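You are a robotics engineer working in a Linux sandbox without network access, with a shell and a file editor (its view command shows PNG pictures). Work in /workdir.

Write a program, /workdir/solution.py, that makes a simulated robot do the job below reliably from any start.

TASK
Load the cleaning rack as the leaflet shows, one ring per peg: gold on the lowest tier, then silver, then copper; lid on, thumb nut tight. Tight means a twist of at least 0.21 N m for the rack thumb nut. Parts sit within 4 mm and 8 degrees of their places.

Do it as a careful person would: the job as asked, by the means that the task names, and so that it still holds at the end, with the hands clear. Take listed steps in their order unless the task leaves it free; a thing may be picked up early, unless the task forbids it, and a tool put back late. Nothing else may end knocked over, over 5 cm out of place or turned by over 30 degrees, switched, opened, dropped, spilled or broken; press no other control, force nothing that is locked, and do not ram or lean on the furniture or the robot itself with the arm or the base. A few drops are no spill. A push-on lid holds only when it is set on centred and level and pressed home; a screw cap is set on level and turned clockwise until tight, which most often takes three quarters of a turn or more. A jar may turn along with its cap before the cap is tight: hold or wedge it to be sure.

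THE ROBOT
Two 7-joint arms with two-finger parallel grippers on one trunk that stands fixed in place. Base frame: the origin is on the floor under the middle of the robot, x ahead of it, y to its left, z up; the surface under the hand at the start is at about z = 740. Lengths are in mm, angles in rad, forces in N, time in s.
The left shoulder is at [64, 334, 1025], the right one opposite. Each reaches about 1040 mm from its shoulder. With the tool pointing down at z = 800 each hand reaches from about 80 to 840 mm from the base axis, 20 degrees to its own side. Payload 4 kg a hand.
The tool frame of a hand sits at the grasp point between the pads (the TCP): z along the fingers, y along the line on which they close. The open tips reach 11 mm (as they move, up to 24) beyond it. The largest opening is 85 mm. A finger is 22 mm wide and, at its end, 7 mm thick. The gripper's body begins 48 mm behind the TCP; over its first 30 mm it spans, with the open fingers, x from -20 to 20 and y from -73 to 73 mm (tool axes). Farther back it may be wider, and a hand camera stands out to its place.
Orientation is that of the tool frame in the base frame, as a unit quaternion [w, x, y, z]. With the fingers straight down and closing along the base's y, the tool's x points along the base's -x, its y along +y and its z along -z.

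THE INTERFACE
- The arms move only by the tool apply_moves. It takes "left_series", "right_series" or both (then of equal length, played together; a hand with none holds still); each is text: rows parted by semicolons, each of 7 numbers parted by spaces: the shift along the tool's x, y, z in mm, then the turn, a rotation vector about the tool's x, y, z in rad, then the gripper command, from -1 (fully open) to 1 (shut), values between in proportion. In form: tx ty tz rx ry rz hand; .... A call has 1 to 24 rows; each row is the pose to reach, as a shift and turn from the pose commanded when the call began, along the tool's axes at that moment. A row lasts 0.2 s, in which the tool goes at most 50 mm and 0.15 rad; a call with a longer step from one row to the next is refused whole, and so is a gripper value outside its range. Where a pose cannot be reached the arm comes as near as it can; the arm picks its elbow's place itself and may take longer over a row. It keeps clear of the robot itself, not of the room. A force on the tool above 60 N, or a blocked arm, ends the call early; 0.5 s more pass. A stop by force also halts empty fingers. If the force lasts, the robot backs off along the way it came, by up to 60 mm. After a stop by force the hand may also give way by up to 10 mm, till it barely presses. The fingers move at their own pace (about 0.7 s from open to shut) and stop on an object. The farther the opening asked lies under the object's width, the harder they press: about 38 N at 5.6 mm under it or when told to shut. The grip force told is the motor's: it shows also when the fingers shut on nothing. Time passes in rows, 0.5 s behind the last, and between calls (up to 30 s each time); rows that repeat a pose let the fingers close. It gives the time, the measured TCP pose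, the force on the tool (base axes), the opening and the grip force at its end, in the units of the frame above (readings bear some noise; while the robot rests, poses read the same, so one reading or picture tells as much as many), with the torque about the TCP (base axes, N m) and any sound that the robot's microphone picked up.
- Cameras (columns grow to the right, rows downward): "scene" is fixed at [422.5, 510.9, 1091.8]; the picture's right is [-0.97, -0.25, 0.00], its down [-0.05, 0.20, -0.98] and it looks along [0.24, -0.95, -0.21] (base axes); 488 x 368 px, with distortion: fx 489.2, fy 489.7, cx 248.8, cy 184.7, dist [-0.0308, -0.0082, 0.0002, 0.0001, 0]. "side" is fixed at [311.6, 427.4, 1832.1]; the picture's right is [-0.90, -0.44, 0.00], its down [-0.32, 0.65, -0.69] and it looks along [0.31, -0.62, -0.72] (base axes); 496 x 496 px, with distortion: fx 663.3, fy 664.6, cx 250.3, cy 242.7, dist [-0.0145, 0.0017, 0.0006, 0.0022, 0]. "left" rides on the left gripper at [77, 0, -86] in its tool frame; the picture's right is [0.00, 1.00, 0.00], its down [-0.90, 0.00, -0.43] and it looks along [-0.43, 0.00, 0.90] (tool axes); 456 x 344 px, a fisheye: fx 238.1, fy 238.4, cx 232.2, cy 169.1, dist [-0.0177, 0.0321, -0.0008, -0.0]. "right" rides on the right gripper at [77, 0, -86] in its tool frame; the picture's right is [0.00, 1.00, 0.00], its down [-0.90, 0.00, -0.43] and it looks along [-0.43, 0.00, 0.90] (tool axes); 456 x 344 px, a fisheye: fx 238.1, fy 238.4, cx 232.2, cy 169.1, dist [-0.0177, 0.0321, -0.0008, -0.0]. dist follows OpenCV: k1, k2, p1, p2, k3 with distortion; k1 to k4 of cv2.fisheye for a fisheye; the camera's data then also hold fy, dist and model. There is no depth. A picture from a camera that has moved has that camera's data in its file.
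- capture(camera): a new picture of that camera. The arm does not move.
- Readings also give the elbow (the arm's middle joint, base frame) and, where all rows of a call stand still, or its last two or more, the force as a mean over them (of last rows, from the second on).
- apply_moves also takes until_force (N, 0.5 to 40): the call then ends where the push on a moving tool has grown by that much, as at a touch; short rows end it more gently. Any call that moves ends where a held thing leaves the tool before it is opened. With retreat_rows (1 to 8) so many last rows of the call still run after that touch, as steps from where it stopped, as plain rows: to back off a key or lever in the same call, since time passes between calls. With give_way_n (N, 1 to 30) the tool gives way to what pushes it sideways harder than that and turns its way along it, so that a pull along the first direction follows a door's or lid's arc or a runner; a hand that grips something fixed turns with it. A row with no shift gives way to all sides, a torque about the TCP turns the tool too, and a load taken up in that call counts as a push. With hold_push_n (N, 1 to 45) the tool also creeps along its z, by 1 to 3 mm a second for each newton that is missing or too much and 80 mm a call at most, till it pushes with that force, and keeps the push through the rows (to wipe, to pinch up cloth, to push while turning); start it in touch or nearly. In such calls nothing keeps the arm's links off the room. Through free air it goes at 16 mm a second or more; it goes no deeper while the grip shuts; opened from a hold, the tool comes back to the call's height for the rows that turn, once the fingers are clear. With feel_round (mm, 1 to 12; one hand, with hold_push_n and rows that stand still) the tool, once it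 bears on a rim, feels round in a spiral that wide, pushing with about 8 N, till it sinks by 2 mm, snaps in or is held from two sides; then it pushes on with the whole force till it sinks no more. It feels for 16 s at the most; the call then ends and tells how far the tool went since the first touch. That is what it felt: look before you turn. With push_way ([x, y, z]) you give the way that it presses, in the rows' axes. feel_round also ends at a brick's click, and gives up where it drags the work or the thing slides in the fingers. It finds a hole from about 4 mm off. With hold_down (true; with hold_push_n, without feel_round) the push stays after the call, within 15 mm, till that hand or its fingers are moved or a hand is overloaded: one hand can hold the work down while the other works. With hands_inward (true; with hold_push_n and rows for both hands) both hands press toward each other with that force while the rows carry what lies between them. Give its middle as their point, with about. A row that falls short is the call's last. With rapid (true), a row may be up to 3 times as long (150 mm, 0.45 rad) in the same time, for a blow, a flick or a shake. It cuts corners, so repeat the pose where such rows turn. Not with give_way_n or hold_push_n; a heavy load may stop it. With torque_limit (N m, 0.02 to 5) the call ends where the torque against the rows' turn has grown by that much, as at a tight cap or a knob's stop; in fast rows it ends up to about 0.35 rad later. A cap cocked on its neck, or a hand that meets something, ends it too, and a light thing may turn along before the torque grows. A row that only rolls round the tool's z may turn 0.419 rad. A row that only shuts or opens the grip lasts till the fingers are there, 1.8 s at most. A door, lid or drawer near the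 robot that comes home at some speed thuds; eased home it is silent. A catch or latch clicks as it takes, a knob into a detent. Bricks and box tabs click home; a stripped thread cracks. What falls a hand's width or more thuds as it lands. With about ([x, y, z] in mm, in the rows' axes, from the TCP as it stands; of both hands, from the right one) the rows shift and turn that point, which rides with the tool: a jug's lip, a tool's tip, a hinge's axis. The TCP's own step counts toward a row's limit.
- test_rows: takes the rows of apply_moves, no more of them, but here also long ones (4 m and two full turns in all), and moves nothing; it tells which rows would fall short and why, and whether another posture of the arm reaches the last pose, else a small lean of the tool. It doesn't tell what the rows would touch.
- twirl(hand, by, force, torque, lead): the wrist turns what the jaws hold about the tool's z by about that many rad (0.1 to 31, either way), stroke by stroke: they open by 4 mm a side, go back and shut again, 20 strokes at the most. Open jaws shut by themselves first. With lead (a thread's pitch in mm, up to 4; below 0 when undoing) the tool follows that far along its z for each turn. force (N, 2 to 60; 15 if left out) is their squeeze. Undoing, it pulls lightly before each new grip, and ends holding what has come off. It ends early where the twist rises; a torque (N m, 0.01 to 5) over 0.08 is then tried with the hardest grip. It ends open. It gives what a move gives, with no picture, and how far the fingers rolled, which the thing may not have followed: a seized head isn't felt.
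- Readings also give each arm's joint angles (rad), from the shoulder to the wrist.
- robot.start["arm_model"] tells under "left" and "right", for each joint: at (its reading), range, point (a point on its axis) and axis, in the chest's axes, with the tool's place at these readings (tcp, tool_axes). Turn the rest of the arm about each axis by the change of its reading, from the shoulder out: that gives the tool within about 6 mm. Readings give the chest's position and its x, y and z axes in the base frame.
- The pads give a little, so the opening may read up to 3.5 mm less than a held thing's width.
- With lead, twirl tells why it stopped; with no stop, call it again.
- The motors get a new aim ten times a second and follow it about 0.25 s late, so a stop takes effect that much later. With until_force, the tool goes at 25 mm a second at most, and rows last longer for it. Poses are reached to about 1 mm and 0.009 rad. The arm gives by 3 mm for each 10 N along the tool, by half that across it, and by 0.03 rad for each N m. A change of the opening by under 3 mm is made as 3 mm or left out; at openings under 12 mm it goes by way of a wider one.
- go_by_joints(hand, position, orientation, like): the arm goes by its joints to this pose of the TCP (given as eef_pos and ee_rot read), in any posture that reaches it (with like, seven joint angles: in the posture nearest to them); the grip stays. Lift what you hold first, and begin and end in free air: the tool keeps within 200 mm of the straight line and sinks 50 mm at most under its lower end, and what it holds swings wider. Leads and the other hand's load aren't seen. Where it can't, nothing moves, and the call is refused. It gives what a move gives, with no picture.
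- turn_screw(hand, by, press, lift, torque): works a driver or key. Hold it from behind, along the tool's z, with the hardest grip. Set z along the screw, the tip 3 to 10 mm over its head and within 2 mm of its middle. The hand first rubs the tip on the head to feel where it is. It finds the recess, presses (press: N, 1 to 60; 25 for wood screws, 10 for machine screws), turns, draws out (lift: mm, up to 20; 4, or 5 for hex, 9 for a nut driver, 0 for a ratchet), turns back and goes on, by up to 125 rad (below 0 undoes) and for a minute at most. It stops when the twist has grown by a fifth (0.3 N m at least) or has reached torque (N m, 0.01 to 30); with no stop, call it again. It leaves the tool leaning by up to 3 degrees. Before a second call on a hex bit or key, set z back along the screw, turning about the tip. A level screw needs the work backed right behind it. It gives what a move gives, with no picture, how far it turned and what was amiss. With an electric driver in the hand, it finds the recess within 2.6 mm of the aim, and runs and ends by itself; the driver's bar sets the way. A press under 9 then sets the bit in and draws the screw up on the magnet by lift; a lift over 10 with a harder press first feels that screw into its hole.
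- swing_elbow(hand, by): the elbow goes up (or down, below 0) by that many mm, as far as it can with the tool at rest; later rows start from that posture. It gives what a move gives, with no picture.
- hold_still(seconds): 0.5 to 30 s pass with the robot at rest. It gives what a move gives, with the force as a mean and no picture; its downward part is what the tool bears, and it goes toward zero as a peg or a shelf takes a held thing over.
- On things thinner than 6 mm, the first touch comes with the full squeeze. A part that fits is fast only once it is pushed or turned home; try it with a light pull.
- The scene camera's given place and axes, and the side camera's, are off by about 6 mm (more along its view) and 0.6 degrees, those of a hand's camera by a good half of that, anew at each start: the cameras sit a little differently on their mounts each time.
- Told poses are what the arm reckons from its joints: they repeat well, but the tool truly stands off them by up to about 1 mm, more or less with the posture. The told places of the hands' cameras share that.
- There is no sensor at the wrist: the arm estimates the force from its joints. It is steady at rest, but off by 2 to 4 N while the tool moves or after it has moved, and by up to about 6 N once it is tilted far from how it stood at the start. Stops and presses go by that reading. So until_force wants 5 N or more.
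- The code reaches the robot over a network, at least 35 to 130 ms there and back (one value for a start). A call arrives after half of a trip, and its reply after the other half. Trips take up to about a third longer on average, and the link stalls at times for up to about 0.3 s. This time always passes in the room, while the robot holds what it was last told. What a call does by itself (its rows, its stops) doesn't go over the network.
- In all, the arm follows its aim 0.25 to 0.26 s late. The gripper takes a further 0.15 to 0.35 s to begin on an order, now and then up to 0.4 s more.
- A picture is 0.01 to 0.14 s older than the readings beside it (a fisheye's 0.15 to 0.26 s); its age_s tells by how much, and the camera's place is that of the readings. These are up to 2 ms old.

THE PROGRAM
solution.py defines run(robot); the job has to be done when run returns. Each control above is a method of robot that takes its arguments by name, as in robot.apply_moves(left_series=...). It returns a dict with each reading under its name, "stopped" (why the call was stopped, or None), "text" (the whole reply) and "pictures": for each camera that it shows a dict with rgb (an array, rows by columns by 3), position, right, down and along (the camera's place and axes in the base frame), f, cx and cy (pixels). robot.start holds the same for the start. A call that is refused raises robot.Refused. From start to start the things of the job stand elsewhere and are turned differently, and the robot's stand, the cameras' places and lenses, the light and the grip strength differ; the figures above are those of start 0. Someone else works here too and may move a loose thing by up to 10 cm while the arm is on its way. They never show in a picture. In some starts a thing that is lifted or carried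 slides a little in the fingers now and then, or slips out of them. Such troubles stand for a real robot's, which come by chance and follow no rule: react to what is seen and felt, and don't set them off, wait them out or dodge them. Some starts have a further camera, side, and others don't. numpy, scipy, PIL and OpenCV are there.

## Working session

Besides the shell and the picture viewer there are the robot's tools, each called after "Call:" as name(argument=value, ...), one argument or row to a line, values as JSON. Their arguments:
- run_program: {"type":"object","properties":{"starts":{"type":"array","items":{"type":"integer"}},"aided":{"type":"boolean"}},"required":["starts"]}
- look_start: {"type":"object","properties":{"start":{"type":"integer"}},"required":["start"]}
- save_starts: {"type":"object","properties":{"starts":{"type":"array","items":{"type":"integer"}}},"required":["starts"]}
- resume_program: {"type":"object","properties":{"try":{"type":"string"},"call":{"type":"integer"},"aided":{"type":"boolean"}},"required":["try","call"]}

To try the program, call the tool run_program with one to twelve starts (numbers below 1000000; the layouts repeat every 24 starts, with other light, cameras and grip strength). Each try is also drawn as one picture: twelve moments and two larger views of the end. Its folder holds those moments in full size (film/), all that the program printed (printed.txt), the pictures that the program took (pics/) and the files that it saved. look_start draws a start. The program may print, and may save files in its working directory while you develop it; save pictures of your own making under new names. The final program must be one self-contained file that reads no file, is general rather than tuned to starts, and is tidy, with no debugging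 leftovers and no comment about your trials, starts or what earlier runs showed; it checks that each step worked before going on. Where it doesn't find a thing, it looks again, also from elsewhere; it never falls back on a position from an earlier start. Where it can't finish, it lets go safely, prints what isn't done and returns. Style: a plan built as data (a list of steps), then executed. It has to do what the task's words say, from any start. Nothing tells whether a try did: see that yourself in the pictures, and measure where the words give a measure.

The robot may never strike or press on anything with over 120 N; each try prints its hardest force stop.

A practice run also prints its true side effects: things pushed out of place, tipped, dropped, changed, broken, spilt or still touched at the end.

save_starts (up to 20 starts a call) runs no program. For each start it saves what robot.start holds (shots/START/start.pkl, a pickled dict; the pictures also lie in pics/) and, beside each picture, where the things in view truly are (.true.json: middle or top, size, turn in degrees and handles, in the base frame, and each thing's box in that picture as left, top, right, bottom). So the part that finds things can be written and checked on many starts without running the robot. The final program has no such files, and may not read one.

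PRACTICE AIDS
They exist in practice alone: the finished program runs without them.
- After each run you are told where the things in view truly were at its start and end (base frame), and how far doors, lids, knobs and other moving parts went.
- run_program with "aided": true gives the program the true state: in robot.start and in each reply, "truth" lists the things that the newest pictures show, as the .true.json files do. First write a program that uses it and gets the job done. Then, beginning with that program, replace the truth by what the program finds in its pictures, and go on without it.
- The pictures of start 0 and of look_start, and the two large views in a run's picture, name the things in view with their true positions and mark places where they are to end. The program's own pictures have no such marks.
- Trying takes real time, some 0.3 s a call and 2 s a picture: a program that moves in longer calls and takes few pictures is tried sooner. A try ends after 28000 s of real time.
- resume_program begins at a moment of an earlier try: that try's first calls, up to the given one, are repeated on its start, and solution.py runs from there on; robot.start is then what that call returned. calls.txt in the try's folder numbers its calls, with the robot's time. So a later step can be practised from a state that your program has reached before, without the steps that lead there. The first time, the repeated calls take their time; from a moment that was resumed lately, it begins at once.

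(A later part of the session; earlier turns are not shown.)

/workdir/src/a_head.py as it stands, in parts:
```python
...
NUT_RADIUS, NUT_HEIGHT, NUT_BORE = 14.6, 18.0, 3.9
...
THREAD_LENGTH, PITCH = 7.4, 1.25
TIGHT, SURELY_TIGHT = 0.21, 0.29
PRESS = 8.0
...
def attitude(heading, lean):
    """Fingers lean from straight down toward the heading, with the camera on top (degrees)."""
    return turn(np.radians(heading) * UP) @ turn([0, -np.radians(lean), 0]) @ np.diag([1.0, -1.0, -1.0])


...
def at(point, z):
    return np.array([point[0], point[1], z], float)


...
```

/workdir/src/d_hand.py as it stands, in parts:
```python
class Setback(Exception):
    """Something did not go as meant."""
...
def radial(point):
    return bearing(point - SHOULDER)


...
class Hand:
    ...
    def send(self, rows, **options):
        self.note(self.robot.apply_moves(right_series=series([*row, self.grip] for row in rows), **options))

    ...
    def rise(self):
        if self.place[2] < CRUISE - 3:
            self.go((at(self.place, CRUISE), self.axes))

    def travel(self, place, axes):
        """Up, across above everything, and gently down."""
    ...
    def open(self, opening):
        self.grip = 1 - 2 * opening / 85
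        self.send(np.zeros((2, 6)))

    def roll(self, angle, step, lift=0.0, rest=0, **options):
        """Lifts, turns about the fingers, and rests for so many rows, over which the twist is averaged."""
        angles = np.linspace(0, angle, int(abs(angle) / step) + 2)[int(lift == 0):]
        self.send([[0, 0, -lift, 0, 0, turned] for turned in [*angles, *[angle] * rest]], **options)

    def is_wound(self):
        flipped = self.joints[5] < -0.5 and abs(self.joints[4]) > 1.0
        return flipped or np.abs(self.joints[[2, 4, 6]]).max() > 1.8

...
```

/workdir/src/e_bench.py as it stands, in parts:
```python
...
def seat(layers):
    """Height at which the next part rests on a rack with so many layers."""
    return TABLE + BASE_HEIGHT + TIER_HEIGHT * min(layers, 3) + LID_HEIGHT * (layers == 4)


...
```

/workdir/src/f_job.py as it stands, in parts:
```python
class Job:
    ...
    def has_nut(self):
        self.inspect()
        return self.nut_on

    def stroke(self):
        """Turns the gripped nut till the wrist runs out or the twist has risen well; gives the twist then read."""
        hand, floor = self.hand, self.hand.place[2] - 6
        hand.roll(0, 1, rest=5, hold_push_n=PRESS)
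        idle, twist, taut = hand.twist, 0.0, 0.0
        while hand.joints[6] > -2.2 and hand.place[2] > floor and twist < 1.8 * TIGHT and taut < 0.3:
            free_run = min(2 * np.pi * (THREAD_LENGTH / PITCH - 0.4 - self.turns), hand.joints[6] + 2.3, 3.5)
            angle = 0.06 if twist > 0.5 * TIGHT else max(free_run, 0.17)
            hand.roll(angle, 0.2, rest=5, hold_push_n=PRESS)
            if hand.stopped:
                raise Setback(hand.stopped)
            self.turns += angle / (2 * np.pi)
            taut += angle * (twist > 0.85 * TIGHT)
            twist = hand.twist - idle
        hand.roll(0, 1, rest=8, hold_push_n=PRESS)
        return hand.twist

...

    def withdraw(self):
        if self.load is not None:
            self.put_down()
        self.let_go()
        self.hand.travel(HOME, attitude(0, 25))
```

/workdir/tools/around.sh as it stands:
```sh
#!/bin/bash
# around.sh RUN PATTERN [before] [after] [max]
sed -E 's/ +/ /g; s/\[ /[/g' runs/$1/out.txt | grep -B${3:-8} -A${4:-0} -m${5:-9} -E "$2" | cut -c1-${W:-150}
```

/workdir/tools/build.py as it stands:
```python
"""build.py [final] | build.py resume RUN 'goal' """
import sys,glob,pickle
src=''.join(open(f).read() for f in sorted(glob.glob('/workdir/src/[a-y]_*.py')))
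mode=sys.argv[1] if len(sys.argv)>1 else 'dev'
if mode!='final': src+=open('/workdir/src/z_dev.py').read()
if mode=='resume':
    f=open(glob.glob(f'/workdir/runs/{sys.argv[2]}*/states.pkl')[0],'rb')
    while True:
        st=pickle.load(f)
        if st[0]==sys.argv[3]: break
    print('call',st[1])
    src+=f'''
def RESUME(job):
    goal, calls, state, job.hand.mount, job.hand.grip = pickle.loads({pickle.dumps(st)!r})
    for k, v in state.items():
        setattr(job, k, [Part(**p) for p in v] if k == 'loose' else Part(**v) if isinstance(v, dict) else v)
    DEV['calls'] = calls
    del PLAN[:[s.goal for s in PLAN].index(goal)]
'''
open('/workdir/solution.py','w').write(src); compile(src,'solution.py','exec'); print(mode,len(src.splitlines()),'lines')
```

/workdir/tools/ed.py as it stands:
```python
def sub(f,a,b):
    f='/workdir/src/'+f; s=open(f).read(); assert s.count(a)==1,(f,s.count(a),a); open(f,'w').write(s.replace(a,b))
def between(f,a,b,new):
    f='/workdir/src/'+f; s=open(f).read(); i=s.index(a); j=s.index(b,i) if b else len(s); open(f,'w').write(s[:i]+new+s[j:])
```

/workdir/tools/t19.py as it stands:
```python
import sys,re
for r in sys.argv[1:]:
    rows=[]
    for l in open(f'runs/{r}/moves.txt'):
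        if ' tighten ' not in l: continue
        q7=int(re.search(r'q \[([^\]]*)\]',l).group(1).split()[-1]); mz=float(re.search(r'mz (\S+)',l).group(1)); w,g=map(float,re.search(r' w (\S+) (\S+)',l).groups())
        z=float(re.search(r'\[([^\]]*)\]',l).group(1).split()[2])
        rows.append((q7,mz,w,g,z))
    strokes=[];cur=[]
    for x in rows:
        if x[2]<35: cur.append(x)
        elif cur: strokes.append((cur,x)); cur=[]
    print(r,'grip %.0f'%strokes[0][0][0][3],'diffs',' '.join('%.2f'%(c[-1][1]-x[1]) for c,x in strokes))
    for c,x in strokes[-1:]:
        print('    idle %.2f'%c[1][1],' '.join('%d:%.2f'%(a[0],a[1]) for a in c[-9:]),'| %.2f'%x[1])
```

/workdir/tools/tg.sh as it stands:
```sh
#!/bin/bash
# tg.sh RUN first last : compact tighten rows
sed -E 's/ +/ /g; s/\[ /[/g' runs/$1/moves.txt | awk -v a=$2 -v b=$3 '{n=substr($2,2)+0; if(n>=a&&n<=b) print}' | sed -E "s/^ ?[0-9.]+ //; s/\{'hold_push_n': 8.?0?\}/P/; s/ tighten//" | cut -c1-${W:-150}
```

```bash
cd /workdir; python3 - <<'E'
exec(open('/workdir/tools/ed.py').read())
between('d_hand.py','    def roll(','    def is_wound','''    def roll(self, angle, lift=0.0, step=0.2, **options):
        """Lifts, then turns about the fingers."""
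        angles = np.linspace(0, angle, int(abs(angle) / step) + 2)[int(lift == 0):]
        self.send([[0, 0, -lift, 0, 0, turned] for turned in angles], **options)

''')
between('f_job.py','    def stroke(','    def withdraw','''    def stroke(self, idle):
        """Turns the gripped nut till the wrist runs out, the fingers slip or the twist stays high; gives that twist."""
        hand, floor, twists = self.hand, self.hand.place[2] - 7, [0.0] * 5
        hand.send(np.zeros((4, 6)), hold_push_n=PRESS)
        while hand.joints[6] > -2.2 and hand.place[2] > floor and np.mean(twists[-5:]) < 1.5 * TIGHT:
            free_run = min(2 * np.pi * (THREAD_LENGTH / PITCH - 0.4 - self.turns), hand.joints[6] + 2.3, 4.5)
            angle = 0.035 if np.mean(twists[-2:]) > 0.6 * TIGHT else max(free_run, 0.17)
            hand.roll(angle, hold_push_n=PRESS)
            if hand.stopped:
                raise Setback(hand.stopped)
            self.turns += angle / (2 * np.pi)
            twists.append(hand.twist - idle)
        return np.mean(twists[-5:])

    def tighten(self):
        """Screws the nut down in strokes, pressing on it so that the rack does not turn along.

        The twist is taken twice: against the idle hand, and as its drop when the fingers open."""
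        hand, height, idle = self.hand, seat(4) + 28, []
        hand.open(45)
        hand.travel(at(self.rod, height), attitude(radial(self.rod), 0))
        for _ in range(14):
            idle.append(hand.twist)
            hand.roll(hand.joints[6] - 2.3, height - hand.place[2], 0.4)
            hand.open(0)
            idle.append(hand.twist)
            if abs(hand.opening - 2 * NUT_RADIUS) > 3:
                raise Setback('the grip missed the nut')
            twist, held = self.stroke(np.mean(idle)), hand.twist
            hand.open(45)
            self.tightness = max(self.tightness, min(twist, held - hand.twist))
            if self.tightness >= SURELY_TIGHT:
                break
        hand.rise()

    def is_tight(self):
        return self.has_nut() and self.tightness >= (TIGHT if self.attempt > 1 else SURELY_TIGHT)

''')
sub('a_head.py','0.21, 0.29','0.21, 0.26')
E
python3 tools/build.py resume 022_start6 'thumb nut tight'
```

```text
call 356
resume 1101 lines
```

Call:
resume_program(
  try="022_start6",
  call=356,
  aided=true,
)

```text
start 6: the program ran to its end; ended at 884 s after 91 calls; force stops 0; side effects: none; picture: runs/027_start6/film.png
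truly, at the start (base frame, mm): cleaning rack stand middle [725.0, -393.0, 807.0], turned -107.0 degrees; peg tier middle [528.0, -530.0, 756.0], turned -77.0 degrees; plain gold ring middle [640.0, -178.0, 760.0], turned -90.0 degrees; plain gold ring middle [695.0, -282.0, 760.0], turned -90.0 degrees; plain gold ring middle [750.0, -230.0, 760.0], turned -90.0 degrees; peg tier middle [671.0, -532.0, 756.0], turned -80.0 degrees; plain silver ring middle [640.0, -230.0, 760.0], turned -90.0 degrees; plain silver ring middle [695.0, -178.0, 760.0], turned -90.0 degrees; plain silver ring middle [750.0, -282.0, 760.0], turned -90.0 degrees; peg tier middle [815.0, -589.0, 756.0], turned -29.0 degrees; plain copper ring middle [640.0, -282.0, 760.0], turned -90.0 degrees; plain copper ring middle [695.0, -230.0, 760.0], turned -90.0 degrees; plain copper ring middle [750.0, -178.0, 760.0], turned -90.0 degrees; rack lid middle [583.0, -386.0, 749.0], turned -61.0 degrees; rack thumb nut middle [829.0, -292.0, 749.0], turned -67.0 degrees; rouge bar middle [585.0, -65.0, 767.0], turned -96.0 degrees
truly, at the end (base frame, mm): cleaning rack stand middle [725.0, -390.0, 807.0], turned -109.0 degrees; peg tier middle [726.0, -390.0, 829.0], turned -157.0 degrees; plain gold ring middle [713.0, -361.0, 759.0], turned 157.0 degrees; plain gold ring middle [707.0, -413.0, 759.0], turned -37.0 degrees; plain gold ring middle [756.0, -392.0, 759.0], turned 36.0 degrees; peg tier middle [726.0, -389.0, 767.0], turned -158.0 degrees; plain silver ring middle [715.0, -361.0, 790.0], turned 157.0 degrees; plain silver ring middle [757.0, -393.0, 790.0], turned 37.0 degrees; plain silver ring middle [706.0, -413.0, 790.0], turned -20.0 degrees; peg tier middle [725.0, -390.0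, 798.0], turned -158.0 degrees; plain copper ring middle [757.0, -393.0, 821.0], turned 57.0 degrees; plain copper ring middle [707.0, -414.0, 821.0], turned -63.0 degrees; plain copper ring middle [714.0, -362.0, 821.0], turned -179.0 degrees; rack lid middle [726.0, -390.0, 853.0], turned -37.0 degrees; rack thumb nut middle [725.0, -390.0, 871.0], turned -74.0 degrees; rouge bar middle [585.0, -65.0, 767.0], turned -96.0 degrees
The rack is loaded and the nut took 0.32 N m.
```

```bash
cd /workdir; python3 tools/build.py
```

```text
dev 1094 lines
```

Call:
run_program(
  starts=[2,10,12,14,16,18,19,20,22,23],
  aided=true,
)

```text
start 2: the program ran to its end; ended at 879 s after 450 calls; force stops 0; side effects: none; picture: runs/028_start2/film.png
truly, at the start (base frame, mm): cleaning rack stand middle [742.0, -329.0, 807.0], turned 141.0 degrees; peg tier middle [555.0, -467.0, 756.0], turned -62.0 degrees; plain gold ring middle [640.0, -128.0, 760.0], turned -90.0 degrees; plain gold ring middle [695.0, -232.0, 760.0], turned -90.0 degrees; plain gold ring middle [749.0, -179.0, 760.0], turned -86.0 degrees; peg tier middle [689.0, -506.0, 756.0], turned -73.0 degrees; plain silver ring middle [640.0, -180.0, 760.0], turned -90.0 degrees; plain silver ring middle [695.0, -128.0, 760.0], turned -90.0 degrees; plain silver ring middle [750.0, -232.0, 760.0], turned -90.0 degrees; peg tier middle [820.0, -495.0, 756.0], turned -40.0 degrees; plain copper ring middle [640.0, -232.0, 760.0], turned -90.0 degrees; plain copper ring middle [695.0, -180.0, 760.0], turned -90.0 degrees; plain copper ring middle [750.0, -128.0, 760.0], turned -90.0 degrees; rack lid middle [568.0, -323.0, 749.0], turned 22.0 degrees; rack thumb nut middle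 [556.0, -207.0, 749.0], turned 140.0 degrees; rouge bar middle [585.0, -15.0, 767.0], turned -96.0 degrees
truly, at the end (base frame, mm): cleaning rack stand middle [746.0, -329.0, 807.0], turned 137.0 degrees; peg tier middle [746.0, -329.0, 829.0], turned 89.0 degrees; plain gold ring middle [777.0, -331.0, 759.0], turned 44.0 degrees; plain gold ring middle [731.0, -302.0, 759.0], turned -150.0 degrees; plain gold ring middle [730.0, -356.0, 759.0], turned -75.0 degrees; peg tier middle [746.0, -329.0, 798.0], turned -151.0 degrees; plain silver ring middle [731.0, -302.0, 790.0], turned 165.0 degrees; plain silver ring middle [730.0, -355.0, 790.0], turned -78.0 degrees; plain silver ring middle [778.0, -329.0, 790.0], turned 126.0 degrees; peg tier middle [746.0, -329.0, 767.0], turned 89.0 degrees; plain copper ring middle [732.0, -302.0, 821.0], turned 180.0 degrees; plain copper ring middle [731.0, -355.0, 821.0], turned -56.0 degrees; plain copper ring middle [778.0, -330.0, 821.0], turned 61.0 degrees; rack lid middle [746.0, -329.0, 853.0], turned 29.0 degrees; rack thumb nut middle [746.0, -329.0, 871.0], turned 101.0 degrees; transformer cover middle [565.0, -670.0, 766.0], turned -90.0 degrees
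The rack is loaded and the nut took 0.34 N m.

start 10: the program ran to its end; ended at 1131 s after 685 calls; force stops 0; side effects: none; picture: runs/028_start10/film.png
truly, at the start (base frame, mm): cleaning rack stand middle [722.0, -375.0, 807.0], turned -140.0 degrees; peg tier middle [560.0, -605.0, 756.0], turned 54.0 degrees; plain gold ring middle [640.0, -178.0, 760.0], turned -90.0 degrees; plain gold ring middle [695.0, -282.0, 760.0], turned -90.0 degrees; plain gold ring middle [750.0, -230.0, 760.0], turned -90.0 degrees; peg tier middle [705.0, -545.0, 756.0], turned -65.0 degrees; plain silver ring middle [640.0, -230.0, 760.0], turned -90.0 degrees; plain silver ring middle [695.0, -178.0, 760.0], turned -90.0 degrees; plain silver ring middle [750.0, -282.0, 760.0], turned -90.0 degrees; peg tier middle [820.0, -545.0, 756.0], turned -40.0 degrees; plain copper ring middle [640.0, -282.0, 760.0], turned -90.0 degrees; plain copper ring middle [695.0, -230.0, 760.0], turned -90.0 degrees; plain copper ring middle [750.0, -178.0, 760.0], turned -90.0 degrees; rack lid middle [587.0, -404.0, 749.0], turned -96.0 degrees; rack thumb nut middle [547.0, -273.0, 749.0], turned -131.0 degrees; transformer cover middle [565.0, -720.0, 766.0], turned -90.0 degrees
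truly, at the end (base frame, mm): cleaning rack stand middle [723.0, -372.0, 807.0], turned 160.0 degrees; peg tier middle [723.0, -372.0, 829.0], turned -98.0 degrees; plain gold ring middle [694.0, -369.0, 759.0], turned -140.0 degrees; plain gold ring middle [741.0, -347.0, 759.0], turned 146.0 degrees; plain gold ring middle [738.0, -400.0, 759.0], turned -20.0 degrees; peg tier middle [723.0, -372.0, 767.0], turned 145.0 degrees; plain silver ring middle [742.0, -346.0, 790.0], turned 99.0 degrees; plain silver ring middle [737.0, -400.0, 790.0], turned -20.0 degrees; plain silver ring middle [692.0, -368.0, 790.0], turned -50.0 degrees; peg tier middle [723.0, -371.0, 798.0], turned 145.0 degrees; plain copper ring middle [736.0, -400.0, 821.0], turned -4.0 degrees; plain copper ring middle [694.0, -367.0, 821.0], turned -124.0 degrees; plain copper ring middle [742.0, -348.0, 821.0], turned 119.0 degrees; rack lid middle [723.0, -372.0, 853.0], turned -159.0 degrees; rack thumb nut middle [723.0, -372.0, 871.0], turned 120.0 degrees; rouge bar middle [585.0, -65.0, 767.0], turned -96.0 degrees
thumb nut tight: not yet (the check failed)
The rack is loaded and the nut took 0.26 N m.

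start 12: the program ran to its end; ended at 902 s after 473 calls; force stops 0; side effects: none; picture: runs/028_start12/film.png
truly, at the start (base frame, mm): cleaning rack stand middle [751.0, -370.0, 807.0], turned 67.0 degrees; peg tier middle [573.0, -506.0, 756.0], turned -92.0 degrees; plain gold ring middle [640.0, -178.0, 760.0], turned -90.0 degrees; plain gold ring middle [695.0, -282.0, 760.0], turned -90.0 degrees; plain gold ring middle [750.0, -230.0, 760.0], turned -90.0 degrees; peg tier middle [697.0, -534.0, 756.0], turned -71.0 degrees; plain silver ring middle [640.0, -230.0, 760.0], turned -90.0 degrees; plain silver ring middle [695.0, -178.0, 760.0], turned -90.0 degrees; plain silver ring middle [750.0, -282.0, 760.0], turned -90.0 degrees; peg tier middle [820.0, -545.0, 756.0], turned -40.0 degrees; plain copper ring middle [640.0, -282.0, 760.0], turned -90.0 degrees; plain copper ring middle [695.0, -230.0, 760.0], turned -90.0 degrees; plain copper ring middle [750.0, -178.0, 760.0], turned -90.0 degrees; rack lid middle [569.0, -369.0, 749.0], turned -103.0 degrees; rack thumb nut middle [550.0, -253.0, 749.0], turned -8.0 degrees; transformer cover middle [565.0, -720.0, 766.0], turned -90.0 degrees
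truly, at the end (base frame, mm): cleaning rack stand middle [746.0, -375.0, 807.0], turned 63.0 degrees; peg tier middle [746.0, -375.0, 829.0], turned -156.0 degrees; plain gold ring middle [734.0, -347.0, 759.0], turned 158.0 degrees; plain gold ring middle [727.0, -399.0, 759.0], turned 8.0 degrees; plain gold ring middle [777.0, -378.0, 759.0], turned 36.0 degrees; peg tier middle [746.0, -375.0, 767.0], turned -157.0 degrees; plain silver ring middle [732.0, -347.0, 790.0], turned 159.0 degrees; plain silver ring middle [777.0, -378.0, 790.0], turned 41.0 degrees; plain silver ring middle [728.0, -400.0, 790.0], turned 21.0 degrees; peg tier middle [746.0, -375.0, 798.0], turned -155.0 degrees; plain copper ring middle [734.0, -347.0, 821.0], turned -174.0 degrees; plain copper ring middle [778.0, -379.0, 821.0], turned 59.0 degrees; plain copper ring middle [728.0, -401.0, 821.0], turned -53.0 degrees; rack lid middle [746.0, -375.0, 853.0], turned -95.0 degrees; rack thumb nut middle [746.0, -375.0, 871.0], turned -53.0 degrees; rouge bar middle [585.0, -65.0, 767.0], turned -96.0 degrees
The rack is loaded and the nut took 0.32 N m.

start 14: the program ran to its end; ended at 923 s after 490 calls; force stops 0; side effects: none; picture: runs/028_start14/film.png
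truly, at the start (base frame, mm): cleaning rack stand middle [765.0, -343.0, 807.0], turned -118.0 degrees; peg tier middle [564.0, -518.0, 756.0], turned -84.0 degrees; plain gold ring middle [640.0, -128.0, 760.0], turned -90.0 degrees; plain gold ring middle [695.0, -232.0, 760.0], turned -90.0 degrees; plain gold ring middle [750.0, -180.0, 760.0], turned -90.0 degrees; peg tier middle [698.0, -538.0, 756.0], turned -65.0 degrees; plain silver ring middle [640.0, -180.0, 760.0], turned -90.0 degrees; plain silver ring middle [695.0, -128.0, 760.0], turned -90.0 degrees; plain silver ring middle [750.0, -232.0, 760.0], turned -90.0 degrees; peg tier middle [820.0, -504.0, 756.0], turned -34.0 degrees; plain copper ring middle [640.0, -232.0, 760.0], turned -90.0 degrees; plain copper ring middle [695.0, -180.0, 760.0], turned -90.0 degrees; plain copper ring middle [750.0, -128.0, 760.0], turned -90.0 degrees; rack lid middle [553.0, -347.0, 749.0], turned -39.0 degrees; rack thumb nut middle [541.0, -225.0, 749.0], turned 82.0 degrees; rouge bar middle [585.0, -15.0, 767.0], turned -96.0 degrees
truly, at the end (base frame, mm): cleaning rack stand middle [766.0, -342.0, 807.0], turned -115.0 degrees; peg tier middle [766.0, -342.0, 829.0], turned 89.0 degrees; plain gold ring middle [753.0, -370.0, 759.0], turned -66.0 degrees; plain gold ring middle [796.0, -339.0, 759.0], turned 48.0 degrees; plain gold ring middle [748.0, -316.0, 759.0], turned 167.0 degrees; peg tier middle [766.0, -342.0, 798.0], turned 94.0 degrees; plain silver ring middle [753.0, -370.0, 790.0], turned -70.0 degrees; plain silver ring middle [797.0, -340.0, 790.0], turned 41.0 degrees; plain silver ring middle [749.0, -316.0, 790.0], turned -128.0 degrees; peg tier middle [766.0, -342.0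, 767.0], turned 94.0 degrees; plain copper ring middle [750.0, -315.0, 821.0], turned -175.0 degrees; plain copper ring middle [796.0, -343.0, 821.0], turned 57.0 degrees; plain copper ring middle [750.0, -369.0, 821.0], turned -44.0 degrees; rack lid middle [766.0, -342.0, 853.0], turned -29.0 degrees; rack thumb nut middle [766.0, -342.0, 878.0], turned 68.0 degrees; transformer cover middle [565.0, -670.0, 766.0], turned -90.0 degrees
thumb nut tight: not yet (the arm fell short)
thumb nut tight: not yet (the arm fell short)
thumb nut tight: not yet (the arm fell short)
thumb nut tight: not yet (the arm fell short)
thumb nut tight: not yet (the arm fell short)
thumb nut tight: not yet (the arm fell short)
Not done: thumb nut tight

start 16: the program ran to its end; ended at 894 s after 448 calls; force stops 0; side effects: none; picture: runs/028_start16/film.png
truly, at the start (base frame, mm): cleaning rack stand middle [750.0, -380.0, 807.0], turned 131.0 degrees; peg tier middle [570.0, -593.0, 756.0], turned 13.0 degrees; plain gold ring middle [640.0, -178.0, 760.0], turned -90.0 degrees; plain gold ring middle [695.0, -282.0, 760.0], turned -90.0 degrees; plain gold ring middle [750.0, -230.0, 760.0], turned -90.0 degrees; peg tier middle [704.0, -528.0, 756.0], turned -70.0 degrees; plain silver ring middle [640.0, -230.0, 760.0], turned -90.0 degrees; plain silver ring middle [695.0, -178.0, 760.0], turned -90.0 degrees; plain silver ring middle [750.0, -282.0, 760.0], turned -90.0 degrees; peg tier middle [820.0, -545.0, 756.0], turned -40.0 degrees; plain copper ring middle [640.0, -282.0, 760.0], turned -90.0 degrees; plain copper ring middle [695.0, -230.0, 760.0], turned -90.0 degrees; plain copper ring middle [750.0, -178.0, 760.0], turned -90.0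 degrees; rack lid middle [566.0, -438.0, 749.0], turned -129.0 degrees; rack thumb nut middle [542.0, -268.0, 749.0], turned 109.0 degrees; rouge bar middle [585.0, -65.0, 767.0], turned -96.0 degrees
truly, at the end (base frame, mm): cleaning rack stand middle [748.0, -379.0, 807.0], turned 130.0 degrees; peg tier middle [749.0, -379.0, 829.0], turned -150.0 degrees; plain gold ring middle [780.0, -381.0, 759.0], turned 41.0 degrees; plain gold ring middle [732.0, -404.0, 759.0], turned 12.0 degrees; plain gold ring middle [736.0, -352.0, 759.0], turned 158.0 degrees; peg tier middle [749.0, -379.0, 767.0], turned -154.0 degrees; plain silver ring middle [732.0, -404.0, 790.0], turned -79.0 degrees; plain silver ring middle [780.0, -382.0, 790.0], turned 41.0 degrees; plain silver ring middle [735.0, -352.0, 790.0], turned -108.0 degrees; peg tier middle [749.0, -379.0, 798.0], turned 86.0 degrees; plain copper ring middle [734.0, -405.0, 821.0], turned -57.0 degrees; plain copper ring middle [780.0, -380.0, 821.0], turned 63.0 degrees; plain copper ring middle [734.0, -352.0, 821.0], turned -167.0 degrees; rack lid middle [748.0, -379.0, 853.0], turned -153.0 degrees; rack thumb nut middle [748.0, -379.0, 871.0], turned 77.0 degrees; rouge bar middle [585.0, -65.0, 767.0], turned -96.0 degrees
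The rack is loaded and the nut took 0.30 N m.

start 18: the program ran to its end; ended at 891 s after 461 calls; force stops 0; side effects: none; picture: runs/028_start18/film.png
truly, at the start (base frame, mm): cleaning rack stand middle [770.0, -440.0, 807.0], turned 114.0 degrees; peg tier middle [563.0, -563.0, 756.0], turned -127.0 degrees; plain gold ring middle [640.0, -228.0, 760.0], turned -90.0 degrees; plain gold ring middle [695.0, -332.0, 760.0], turned -90.0 degrees; plain gold ring middle [750.0, -280.0, 760.0], turned -90.0 degrees; peg tier middle [705.0, -595.0, 756.0], turned -65.0 degrees; plain silver ring middle [640.0, -280.0, 760.0], turned -90.0 degrees; plain silver ring middle [695.0, -228.0, 760.0], turned -90.0 degrees; plain silver ring middle [750.0, -332.0, 760.0], turned -90.0 degrees; peg tier middle [820.0, -595.0, 756.0], turned -40.0 degrees; plain copper ring middle [640.0, -332.0, 760.0], turned -90.0 degrees; plain copper ring middle [695.0, -280.0, 760.0], turned -90.0 degrees; plain copper ring middle [750.0, -228.0, 760.0], turned -90.0 degrees; rack lid middle [555.0, -417.0, 749.0], turned 117.0 degrees; rack thumb nut middle [532.0, -262.0, 749.0], turned 120.0 degrees; rouge bar middle [585.0, -115.0, 767.0], turned -96.0 degrees
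truly, at the end (base frame, mm): cleaning rack stand middle [740.0, -444.0, 807.0], turned 106.0 degrees; peg tier middle [740.0, -445.0, 829.0], turned -47.0 degrees; plain gold ring middle [771.0, -453.0, 759.0], turned 74.0 degrees; plain gold ring middle [718.0, -467.0, 759.0], turned -45.0 degrees; plain gold ring middle [732.0, -415.0, 759.0], turned -164.0 degrees; peg tier middle [739.0, -445.0, 798.0], turned 74.0 degrees; plain silver ring middle [770.0, -454.0, 790.0], turned 24.0 degrees; plain silver ring middle [717.0, -466.0, 790.0], turned -95.0 degrees; plain silver ring middle [732.0, -415.0, 790.0], turned -151.0 degrees; peg tier middle [740.0, -445.0, 767.0], turned 75.0 degrees; plain copper ring middle [718.0, -465.0, 821.0], turned -77.0 degrees; plain copper ring middle [734.0, -414.0, 821.0], turned 163.0 degrees; plain copper ring middle [769.0, -455.0, 821.0], turned 54.0 degrees; rack lid middle [740.0, -445.0, 853.0], turned 133.0 degrees; rack thumb nut middle [740.0, -444.0, 871.0], turned 58.0 degrees; rouge bar middle [585.0, -115.0, 767.0], turned -96.0 degrees
The rack is loaded and the nut took 0.34 N m.

start 19: the program ran to its end; ended at 914 s after 469 calls; force stops 0; side effects: none; picture: runs/028_start19/film.png
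truly, at the start (base frame, mm): cleaning rack stand middle [741.0, -376.0, 807.0], turned -146.0 degrees; peg tier middle [572.0, -550.0, 756.0], turned 101.0 degrees; plain gold ring middle [640.0, -178.0, 760.0], turned -90.0 degrees; plain gold ring middle [695.0, -282.0, 760.0], turned -90.0 degrees; plain gold ring middle [750.0, -230.0, 760.0], turned -90.0 degrees; peg tier middle [702.0, -529.0, 756.0], turned -74.0 degrees; plain silver ring middle [640.0, -230.0, 760.0], turned -90.0 degrees; plain silver ring middle [695.0, -178.0, 760.0], turned -90.0 degrees; plain silver ring middle [750.0, -282.0, 760.0], turned -90.0 degrees; peg tier middle [820.0, -545.0, 756.0], turned -40.0 degrees; plain copper ring middle [640.0, -283.0, 760.0], turned -68.0 degrees; plain copper ring middle [695.0, -230.0, 760.0], turned -90.0 degrees; plain copper ring middle [750.0, -178.0, 760.0], turned -90.0 degrees; rack lid middle [564.0, -411.0, 749.0], turned 40.0 degrees; rack thumb nut middle [841.0, -240.0, 749.0], turned -119.0 degrees; rouge bar middle [585.0, -65.0, 767.0], turned -96.0 degrees
truly, at the end (base frame, mm): cleaning rack stand middle [744.0, -377.0, 807.0], turned -155.0 degrees; peg tier middle [744.0, -377.0, 829.0], turned -155.0 degrees; plain gold ring middle [776.0, -383.0, 759.0], turned 34.0 degrees; plain gold ring middle [734.0, -347.0, 759.0], turned -159.0 degrees; plain gold ring middle [725.0, -401.0, 759.0], turned -88.0 degrees; peg tier middle [744.0, -377.0, 767.0], turned 80.0 degrees; plain silver ring middle [726.0, -402.0, 790.0], turned -83.0 degrees; plain silver ring middle [775.0, -382.0, 790.0], turned 34.0 degrees; plain silver ring middle [732.0, -348.0, 790.0], turned -123.0 degrees; peg tier middle [744.0, -377.0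, 798.0], turned 84.0 degrees; plain copper ring middle [731.0, -349.0, 821.0], turned -141.0 degrees; plain copper ring middle [775.0, -381.0, 821.0], turned 54.0 degrees; plain copper ring middle [726.0, -402.0, 821.0], turned -64.0 degrees; rack lid middle [744.0, -377.0, 853.0], turned 24.0 degrees; rack thumb nut middle [744.0, -377.0, 871.0], turned -168.0 degrees; rouge bar middle [585.0, -65.0, 767.0], turned -96.0 degrees
The rack is loaded and the nut took 0.30 N m.

start 20: the program ran to its end; ended at 886 s after 452 calls; force stops 0; side effects: none; picture: runs/028_start20/film.png
truly, at the start (base frame, mm): cleaning rack stand middle [773.0, -447.0, 807.0], turned -108.0 degrees; peg tier middle [576.0, -622.0, 756.0], turned 6.0 degrees; plain gold ring middle [640.0, -228.0, 760.0], turned -90.0 degrees; plain gold ring middle [695.0, -332.0, 760.0], turned -90.0 degrees; plain gold ring middle [750.0, -280.0, 760.0], turned -90.0 degrees; peg tier middle [705.0, -595.0, 756.0], turned -65.0 degrees; plain silver ring middle [640.0, -280.0, 760.0], turned -90.0 degrees; plain silver ring middle [695.0, -228.0, 760.0], turned -90.0 degrees; plain silver ring middle [750.0, -332.0, 760.0], turned -90.0 degrees; peg tier middle [820.0, -595.0, 756.0], turned -40.0 degrees; plain copper ring middle [640.0, -332.0, 760.0], turned -90.0 degrees; plain copper ring middle [695.0, -280.0, 760.0], turned -90.0 degrees; plain copper ring middle [750.0, -228.0, 760.0], turned -90.0 degrees; rack lid middle [633.0, -448.0, 749.0], turned 149.0 degrees; rack thumb nut middle [552.0, -276.0, 749.0], turned -99.0 degrees; rouge bar middle [585.0, -115.0, 767.0], turned -96.0 degrees
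truly, at the end (base frame, mm): cleaning rack stand middle [735.0, -445.0, 807.0], turned -114.0 degrees; peg tier middle [735.0, -445.0, 829.0], turned -47.0 degrees; plain gold ring middle [766.0, -453.0, 759.0], turned 29.0 degrees; plain gold ring middle [727.0, -414.0, 759.0], turned -121.0 degrees; plain gold ring middle [713.0, -466.0, 759.0], turned -95.0 degrees; peg tier middle [734.0, -444.0, 798.0], turned -166.0 degrees; plain silver ring middle [727.0, -414.0, 790.0], turned 149.0 degrees; plain silver ring middle [765.0, -452.0, 790.0], turned 27.0 degrees; plain silver ring middle [712.0, -466.0, 790.0], turned -28.0 degrees; peg tier middle [735.0, -444.0, 767.0], turned -166.0 degrees; plain copper ring middle [766.0, -454.0, 821.0], turned 91.0 degrees; plain copper ring middle [729.0, -415.0, 821.0], turned 174.0 degrees; plain copper ring middle [713.0, -466.0, 821.0], turned -72.0 degrees; rack lid middle [735.0, -445.0, 853.0], turned 133.0 degrees; rack thumb nut middle [735.0, -445.0, 871.0], turned -144.0 degrees; rouge bar middle [585.0, -115.0, 767.0], turned -96.0 degrees
The rack is loaded and the nut took 0.35 N m.

start 22: the program ran to its end; ended at 276 s after 160 calls; force stops 0; side effects: none; picture: runs/028_start22/film.png
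truly, at the start (base frame, mm): cleaning rack stand middle [771.0, -347.0, 807.0], turned 54.0 degrees; peg tier middle [554.0, -510.0, 756.0], turned -104.0 degrees; plain gold ring middle [640.0, -128.0, 760.0], turned -90.0 degrees; plain gold ring middle [695.0, -232.0, 760.0], turned -90.0 degrees; plain gold ring middle [749.0, -181.0, 760.0], turned -86.0 degrees; peg tier middle [682.0, -507.0, 756.0], turned -80.0 degrees; plain silver ring middle [640.0, -180.0, 760.0], turned -90.0 degrees; plain silver ring middle [695.0, -127.0, 760.0], turned -85.0 degrees; plain silver ring middle [750.0, -232.0, 760.0], turned -90.0 degrees; peg tier middle [813.0, -519.0, 756.0], turned -35.0 degrees; plain copper ring middle [640.0, -232.0, 760.0], turned -90.0 degrees; plain copper ring middle [695.0, -181.0, 760.0], turned -87.0 degrees; plain copper ring middle [750.0, -128.0, 760.0], turned -90.0 degrees; rack lid middle [585.0, -378.0, 749.0], turned 150.0 degrees; rack thumb nut middle [532.0, -201.0, 749.0], turned -17.0 degrees; transformer cover middle [565.0, -670.0, 766.0], turned -90.0 degrees
truly, at the end (base frame, mm): cleaning rack stand middle [771.0, -347.0, 807.0], turned 54.0 degrees; peg tier middle [554.0, -510.0, 756.0], turned -104.0 degrees; plain gold ring middle [640.0, -128.0, 760.0], turned -90.0 degrees; plain gold ring middle [695.0, -232.0, 760.0], turned -90.0 degrees; plain gold ring middle [749.0, -181.0, 760.0], turned -86.0 degrees; peg tier middle [682.0, -507.0, 756.0], turned -80.0 degrees; plain silver ring middle [640.0, -180.0, 760.0], turned -90.0 degrees; plain silver ring middle [695.0, -127.0, 760.0], turned -85.0 degrees; plain silver ring middle [750.0, -232.0, 760.0], turned -90.0 degrees; peg tier middle [813.0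, -519.0, 756.0], turned -35.0 degrees; plain copper ring middle [640.0, -232.0, 760.0], turned -90.0 degrees; plain copper ring middle [695.0, -181.0, 760.0], turned -87.0 degrees; plain copper ring middle [750.0, -128.0, 760.0], turned -90.0 degrees; rack lid middle [585.0, -378.0, 749.0], turned 150.0 degrees; rack thumb nut middle [532.0, -201.0, 749.0], turned -17.0 degrees; transformer cover middle [565.0, -670.0, 766.0], turned -90.0 degrees
camera calibrated: not yet (the views of the tier disagree)
camera calibrated: not yet (the tier is not where it was)
camera calibrated: not yet (the tier is not where it was)
camera calibrated: not yet (the tier is not where it was)
camera calibrated: not yet (the tier is not where it was)
camera calibrated: not yet (the tier is not where it was)
Not done: camera calibrated, parts located, tier 1 on the rod, gold ring 1 on its peg, gold ring 2 on its peg, gold ring 3 on its peg, tier 1 in line, tier 2 on the rod, silver ring 1 on its peg, silver ring 2 on its peg, silver ring 3 on its peg, tier 2 in line, tier 3 on the rod, copper ring 1 on its peg, copper ring 2 on its peg, copper ring 3 on its peg, tier 3 in line, lid on, lid in line, thumb nut on the rod, thumb nut tight

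start 23: the program ran to its end; ended at 991 s after 504 calls; force stops 0; side effects: none; picture: runs/028_start23/film.png
truly, at the start (base frame, mm): cleaning rack stand middle [775.0, -344.0, 807.0], turned -90.0 degrees; peg tier middle [552.0, -505.0, 756.0], turned 139.0 degrees; plain gold ring middle [640.0, -128.0, 760.0], turned -90.0 degrees; plain gold ring middle [695.0, -232.0, 760.0], turned -90.0 degrees; plain gold ring middle [751.0, -181.0, 760.0], turned -89.0 degrees; peg tier middle [699.0, -497.0, 756.0], turned -67.0 degrees; plain silver ring middle [639.0, -180.0, 760.0], turned -89.0 degrees; plain silver ring middle [695.0, -128.0, 760.0], turned -90.0 degrees; plain silver ring middle [750.0, -232.0, 760.0], turned -90.0 degrees; peg tier middle [820.0, -495.0, 756.0], turned -40.0 degrees; plain copper ring middle [641.0, -233.0, 760.0], turned -92.0 degrees; plain copper ring middle [695.0, -180.0, 760.0], turned -90.0 degrees; plain copper ring middle [750.0, -128.0, 760.0], turned -90.0 degrees; rack lid middle [653.0, -348.0, 749.0], turned -77.0 degrees; rack thumb nut middle [577.0, -248.0, 749.0], turned -73.0 degrees; rouge bar middle [585.0, -15.0, 767.0], turned -96.0 degrees
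truly, at the end (base frame, mm): cleaning rack stand middle [744.0, -343.0, 807.0], turned -90.0 degrees; peg tier middle [744.0, -343.0, 829.0], turned -130.0 degrees; plain gold ring middle [730.0, -371.0, 759.0], turned -33.0 degrees; plain gold ring middle [728.0, -316.0, 759.0], turned 158.0 degrees; plain gold ring middle [776.0, -343.0, 759.0], turned 37.0 degrees; peg tier middle [744.0, -343.0, 798.0], turned 110.0 degrees; plain silver ring middle [774.0, -332.0, 790.0], turned 66.0 degrees; plain silver ring middle [721.0, -323.0, 790.0], turned -177.0 degrees; plain silver ring middle [740.0, -373.0, 790.0], turned -17.0 degrees; peg tier middle [744.0, -343.0, 767.0], turned 91.0 degrees; plain copper ring middle [773.0, -332.0, 821.0], turned 80.0 degrees; plain copper ring middle [721.0, -324.0, 821.0], turned -168.0 degrees; plain copper ring middle [740.0, -374.0, 821.0], turned -37.0 degrees; rack lid middle [744.0, -343.0, 853.0], turned -70.0 degrees; rack thumb nut middle [744.0, -343.0, 871.0], turned -116.0 degrees; transformer cover middle [565.0, -670.0, 766.0], turned -90.0 degrees
The rack is loaded and the nut took 0.37 N m.
```

```bash
cd /workdir; echo 14; tools/around.sh 028_start14 "make_room|thumb nut|fell short" 0 0 8; n=$(grep -m1 "fell short" runs/028_start14/out.txt | awk '{print substr($2,2)}'); tools/tg.sh 028_start14 $((n-4)) $n; echo 22; sed -E 's/ +/ /g; s/\[ /[/g' runs/028_start22/out.txt | head -32 | cut -c1-260
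```

```text
14
 709 #351 == thumb nut on the rod
--
 731 #365 make_room
--
 766 #385 == thumb nut tight
--
 770 #388 PRINT thumb nut tight: not yet (the arm fell short)
--
 798 #408 PRINT thumb nut tight: not yet (the arm fell short)
--
 829 #428 PRINT thumb nut tight: not yet (the arm fell short)
--
 858 #448 PRINT thumb nut tight: not yet (the arm fell short)
--
 889 #468 PRINT thumb nut tight: not yet (the arm fell short)
#384 inspect n 6 [709. -341.6 943.3] h 0 l 12 q [-3 42 -3 65 2 61 -1] f [-1. 2.6 -0.3] mz -0.24 w 46.4 0.0 
#386 n 2 [709. -341.6 943.4] h 0 l 12 q [-3 42 -3 65 2 61 -1] f [-1. 2.7 -0.2] mz -0.23 w 46.4 0.0 
#387 n 3 [761.9 -342.1 944.9] h 0 l 1 q [-1 67 -1 11 2 101 0] f [-1.7 2.4 0.1] mz 0.02 w 46.4 0.1 ['right hand out of reach, approached as far as the 
#388 n 2 [763.2 -342.4 945. ] h -0 l 1 q [-1 71 -1 2 1 106 0] f [-1.4 0.3 -1.7] mz 0.07 w 46.4 0.1 ['right hand out of reach, approached as far as the
22
 0 #0 == hands ready
 14 #3 unwind [-6. 16. -3. 103. -1. 36. 3.]
 14 #3 == parts found
 28 #15 survey rack stand[773.7 -354. 740. ] 0.73 h11.5 t0 e[2.7 -7. 0. ] ((tier, 681, -508, 1.20), (tier, 554, -510, 1.00), (tier, 818, -528, 0.90), (lid, 587, -379, 1.40), (nut, 533, -201, 0.80), (silver, 753, -227, 1.20), (silver, 645, -180, 1.20), (silver,
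 28 #15 == camera calibrated
 32 #18 sight tier[555. -512.6 740. ] 0.66 h13.4 t45 e[1. -2.6 0. ]
 40 #22 sight tier[554.6 -513.2 740. ] 0.27 h-0.6 t107 e[0.6 -3.2 0. ]
 50 #26 sight tier[554.2 -511.3 740. ] 0.22 h14.1 t79 e[0.2 -1.3 0. ]
 59 #30 sight tier[556.7 -514. 740. ] 0.24 h13.6 t46 e[2.7 -4. 0. ]
 69 #34 sight tier[551. -512.7 740. ] 0.22 h14.2 t22 e[-3. -2.7 0. ]
 69 #34 PRINT camera calibrated: not yet (the views of the tier disagree)
 81 #38 unwind [-5. 16. -3. 103. -1. 37. 3.]
 97 #50 survey rack stand[783.4 -349.6 740. ] 0.65 h11.3 t0 e[12.4 -2.6 0. ] ((tier, 550, -510, 1.10), (tier, 683, -508, 1.10), (tier, 821, -527, 0.80), (lid, 583, -379, 1.30), (lid, 696, -114, 0.30), (nut, 534, -200, 1.00), (silver, 648, -179, 1.30), (gold, 6
 97 #50 recover
 101 #53 sight tier[555.3 -512.7 740. ] 0.66 h13.4 t45 e[1.3 -2.7 0. ]
 109 #57 sight tier[553.1 -512. 740. ] 0.20 h5.9 t45 e[-0.9 -2. 0. ]
 120 #61 sight tier[554.3 -510.9 740. ] 0.22 h13.6 t69 e[0.3 -0.9 0. ]
 129 #65 sight None
 129 #65 PRINT camera calibrated: not yet (the tier is not where it was)
 136 #69 unwind [-4. 16. -1. 103. -2. 36. 4.]
 150 #81 survey rack stand[782.3 -355.9 740. ] 0.65 h13.6 t0 e[11.3 -8.9 0. ] ((tier, 681, -506, 1.10), (tier, 554, -509, 0.90), (tier, 819, -526, 0.80), (lid, 589, -379, 1.30), (nut, 534, -200, 0.90), (nut, 853, -752, 0.30), (silver, 697, -124, 1.10), (gold, 
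 150 #81 recover
 154 #84 sight tier[555.1 -512.7 740. ] 0.64 h13.2 t45 e[1.1 -2.7 0. ]
 162 #88 sight None
 162 #88 PRINT camera calibrated: not yet (the tier is not where it was)
 171 #92 unwind [-3. 16. -0. 103. -2. 37. 4.]
 187 #104 survey rack stand[774.3 -356.6 740. ] 0.71 h12.4 t0 e[3.3 -9.6 0. ] ((tier, 679, -515, 1.20), (tier, 816, -529, 1.00), (tier, 554, -511, 0.90), (lid, 588, -380, 1.40), (lid, 537, -359, 0.20), (nut, 533, -202, 1.00), (silver, 646, -181, 1.30), (silver
 187 #104 recover
 190 #107 sight tier[555.1 -512.6 740. ] 0.68 h13.2 t45 e[1.1 -2.6 0. ]
 199 #111 sight None
 199 #111 PRINT camera calibrated: not yet (the tier is not where it was)
 207 #115 unwind [-4. 16. -1. 103. -2. 36. 4.]
```

```bash
cd /workdir; tools/around.sh 028_start23 "==|turn_top|inspect" 0 0 36 | cut -c1-120; python3 tools/t19.py 028_start{2,10,12,16,18,19,20,23}
```

```text
 0 #0 == hands ready
--
 13 #3 == parts found
--
 28 #15 == camera calibrated
--
 70 #34 == parts located
--
 88 #47 == tier 1 on the rod
--
 107 #58 inspect L 0 stand[778.3 -343.7 740. ] 0.64 h-0.3 t0 e[3.3 0.3 0. ] rod [0. 0.] e [3.3 0.3] free 0 nut False
--
 134 #70 inspect L 1 tier[776.8 -345.7 752. ] 0.93 h-0.5 t0 e[1.8 -0.7 0. ] rod [0.1 0. ] e [0.9 -1.7] free 3 nut False
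 134 #70 == gold ring 1 on its peg
--
 154 #81 inspect L 1 tier[776.9 -345.5 752. ] 0.94 h-1.4 t0 e[1.9 -0.5 0. ] rod [-0.1 -0.1] e [0.8 -1.6] free 3 nut Fals
--
 171 #89 inspect L 1 tier[776.9 -344.8 752. ] 0.77 h-0.2 t0 e[1.9 0.2 0. ] rod [0.6 -0.5] e [1.5 -1.3] free 2 nut False
 171 #89 == gold ring 2 on its peg
--
 190 #100 inspect L 1 tier[776.4 -343.6 752. ] 0.80 h-0.7 t1 e[1.4 1.4 0. ] rod [0.7 0.6] e [1.1 0.9] free 2 nut False
--
 208 #108 inspect L 1 tier[776.7 -345.1 752. ] 0.80 h-0.7 t0 e[1.7 -0.1 0. ] rod [0.1 -0.1] e [0.8 -1.2] free 1 nut Fals
 208 #108 == gold ring 3 on its peg
--
 242 #120 inspect L 1 tier[778.3 -345.5 752. ] 0.79 h0.3 t2 e[2.3 -0.5 0. ] rod [-1. 0.1] e [1.3 -0.4] free 1 nut False
 242 #120 turn_top
--
 264 #131 inspect L 1 tier[777.7 -345.4 752. ] 0.77 h-0.7 t2 e[1.7 -0.4 0. ] rod [-0.6 0.2] e [1.1 -0.2] free 1 nut Fals
--
 281 #139 inspect L 1 tier[777.4 -345.2 752. ] 0.67 h-0.4 t2 e[1.4 -0.2 0. ] rod [-0.2 -0.3] e [1.1 -0.4] free 0 nut Fal
 281 #139 == tier 1 in line
 281 #139 == tier 2 on the rod
--
 300 #150 inspect L 1 tier[777.8 -344.8 752. ] 0.68 h-0.1 t2 e[1.8 0.2 0. ] rod [-0.1 -0.2] e [1.7 -0. ] free 0 nut Fals
--
 318 #159 inspect L 2 tier[777.5 -344.1 783. ] 0.96 h-0.6 t2 e[1.5 -0.1 0. ] rod [-0.1 -0.9] e [1.4 -0. ] free 3 nut Fal
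 318 #159 == silver ring 1 on its peg
--
 337 #170 inspect L 2 tier[777.7 -344.8 783. ] 0.93 h-1.3 t1 e[1.7 -0.8 0. ] rod [0. 0.] e [1.7 0.2] free 3 nut False
--
 353 #178 inspect L 2 tier[778. -344.7 783. ] 0.88 h-0.4 t1 e[2. -0.7 0. ] rod [0. 0.] e [2. 0.3] free 2 nut False
 353 #178 == silver ring 2 on its peg
--
 373 #189 inspect L 2 tier[777.2 -344.3 783. ] 0.92 h-0.7 t1 e[1.2 -0.3 0. ] rod [0.2 -0.7] e [1.3 0.1] free 2 nut False
--
 388 #197 inspect L 2 tier[777.8 -344. 783. ] 0.85 h-0.1 t2 e[1.8 0. 0. ] rod [-0.4 -1.2] e [1.4 -0.1] free 1 nut False
 388 #197 == silver ring 3 on its peg
--
 412 #207 inspect L 2 tier[780.9 -344.7 783. ] 0.88 h-0.4 t115 e[1.9 0.3 0. ] rod [0. 0.] e [1.9 0.3] free 1 nut False
 412 #207 turn_top
--
 433 #218 inspect L 2 tier[780.9 -345.9 783. ] 0.88 h0.3 t115 e[1.9 -0.9 0. ] rod [-0.8 -0.5] e [1.1 -1.4] free 1 nut Fa
--
 449 #226 inspect L 2 tier[780.6 -344.9 783. ] 0.86 h-0.7 t115 e[1.6 0.1 0. ] rod [0.2 -0.3] e [1.8 -0.2] free 0 nut Fal
 449 #226 == tier 2 in line
--
 471 #236 inspect L 2 tier[780.8 -345.5 783. ] 0.87 h0.3 t100 e[1.8 -0.5 0. ] rod [-0.1 -0.9] e [1.7 -1.4] free 3 nut Fa
 471 #236 turn_top
028_start2 grip 39 diffs 0.01 0.04 -0.03 0.02 -0.03 0.02 0.03 0.01 0.43
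    idle 0.03 63:0.15 53:0.18 52:0.16 50:0.22 48:0.17 46:0.39 44:0.34 42:0.39 40:0.52 | 0.09
028_start10 grip 25 diffs 0.01 0.11 0.12 0.03 -0.01 0.01 0.04 0.02 0.10 0.20 0.23 0.16 0.16 0.15 0.23 0.15 0.15 0.14 0.27 0.38
    idle 0.02 74:0.32 72:0.32 70:0.23 68:0.16 67:0.24 65:0.20 63:0.26 61:0.32 59:0.35 | -0.03
028_start12 grip 43 diffs 0.02 -0.07 0.04 0.04 0.01 0.02 0.02 0.02 0.37
    idle 0.12 47:0.30 45:0.24 43:0.29 42:0.27 40:0.32 38:0.29 36:0.29 34:0.27 32:0.36 | -0.01
028_start16 grip 36 diffs 0.03 -0.01 0.01 0.02 0.05 0.05 0.02 0.03 0.30
    idle 0.12 85:-0.09 76:-0.07 66:0.00 57:0.00 48:0.20 46:0.31 44:0.24 42:0.23 41:0.29 | -0.01
028_start18 grip 39 diffs 0.08 -0.03 0.03 -0.04 0.03 0.03 0.02 0.04 0.40
    idle 0.11 33:0.29 32:0.30 30:0.16 28:0.14 19:0.39 17:0.33 15:0.52 13:0.31 11:0.35 | -0.05
028_start19 grip 26 diffs 0.00 0.02 0.03 0.04 0.01 0.03 0.03 0.02 0.30
    idle -0.03 17:0.16 15:0.16 13:0.24 11:0.11 9:0.34 8:0.31 6:0.37 3:0.25 2:0.22 | -0.08
028_start20 grip 40 diffs 0.08 0.02 -0.14 0.04 0.05 0.01 0.04 0.02 0.35
    idle -0.08 73:0.03 63:0.04 54:0.16 53:0.04 51:0.06 41:0.43 39:0.35 37:0.32 36:0.23 | -0.12
028_start23 grip 35 diffs 0.02 0.01 0.02 0.02 0.05 0.05 0.04 0.01 0.38
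    idle -0.09 33:0.24 31:0.25 29:0.22 27:0.06 18:0.30 16:0.47 14:0.48 12:0.29 11:0.53 | 0.15
```

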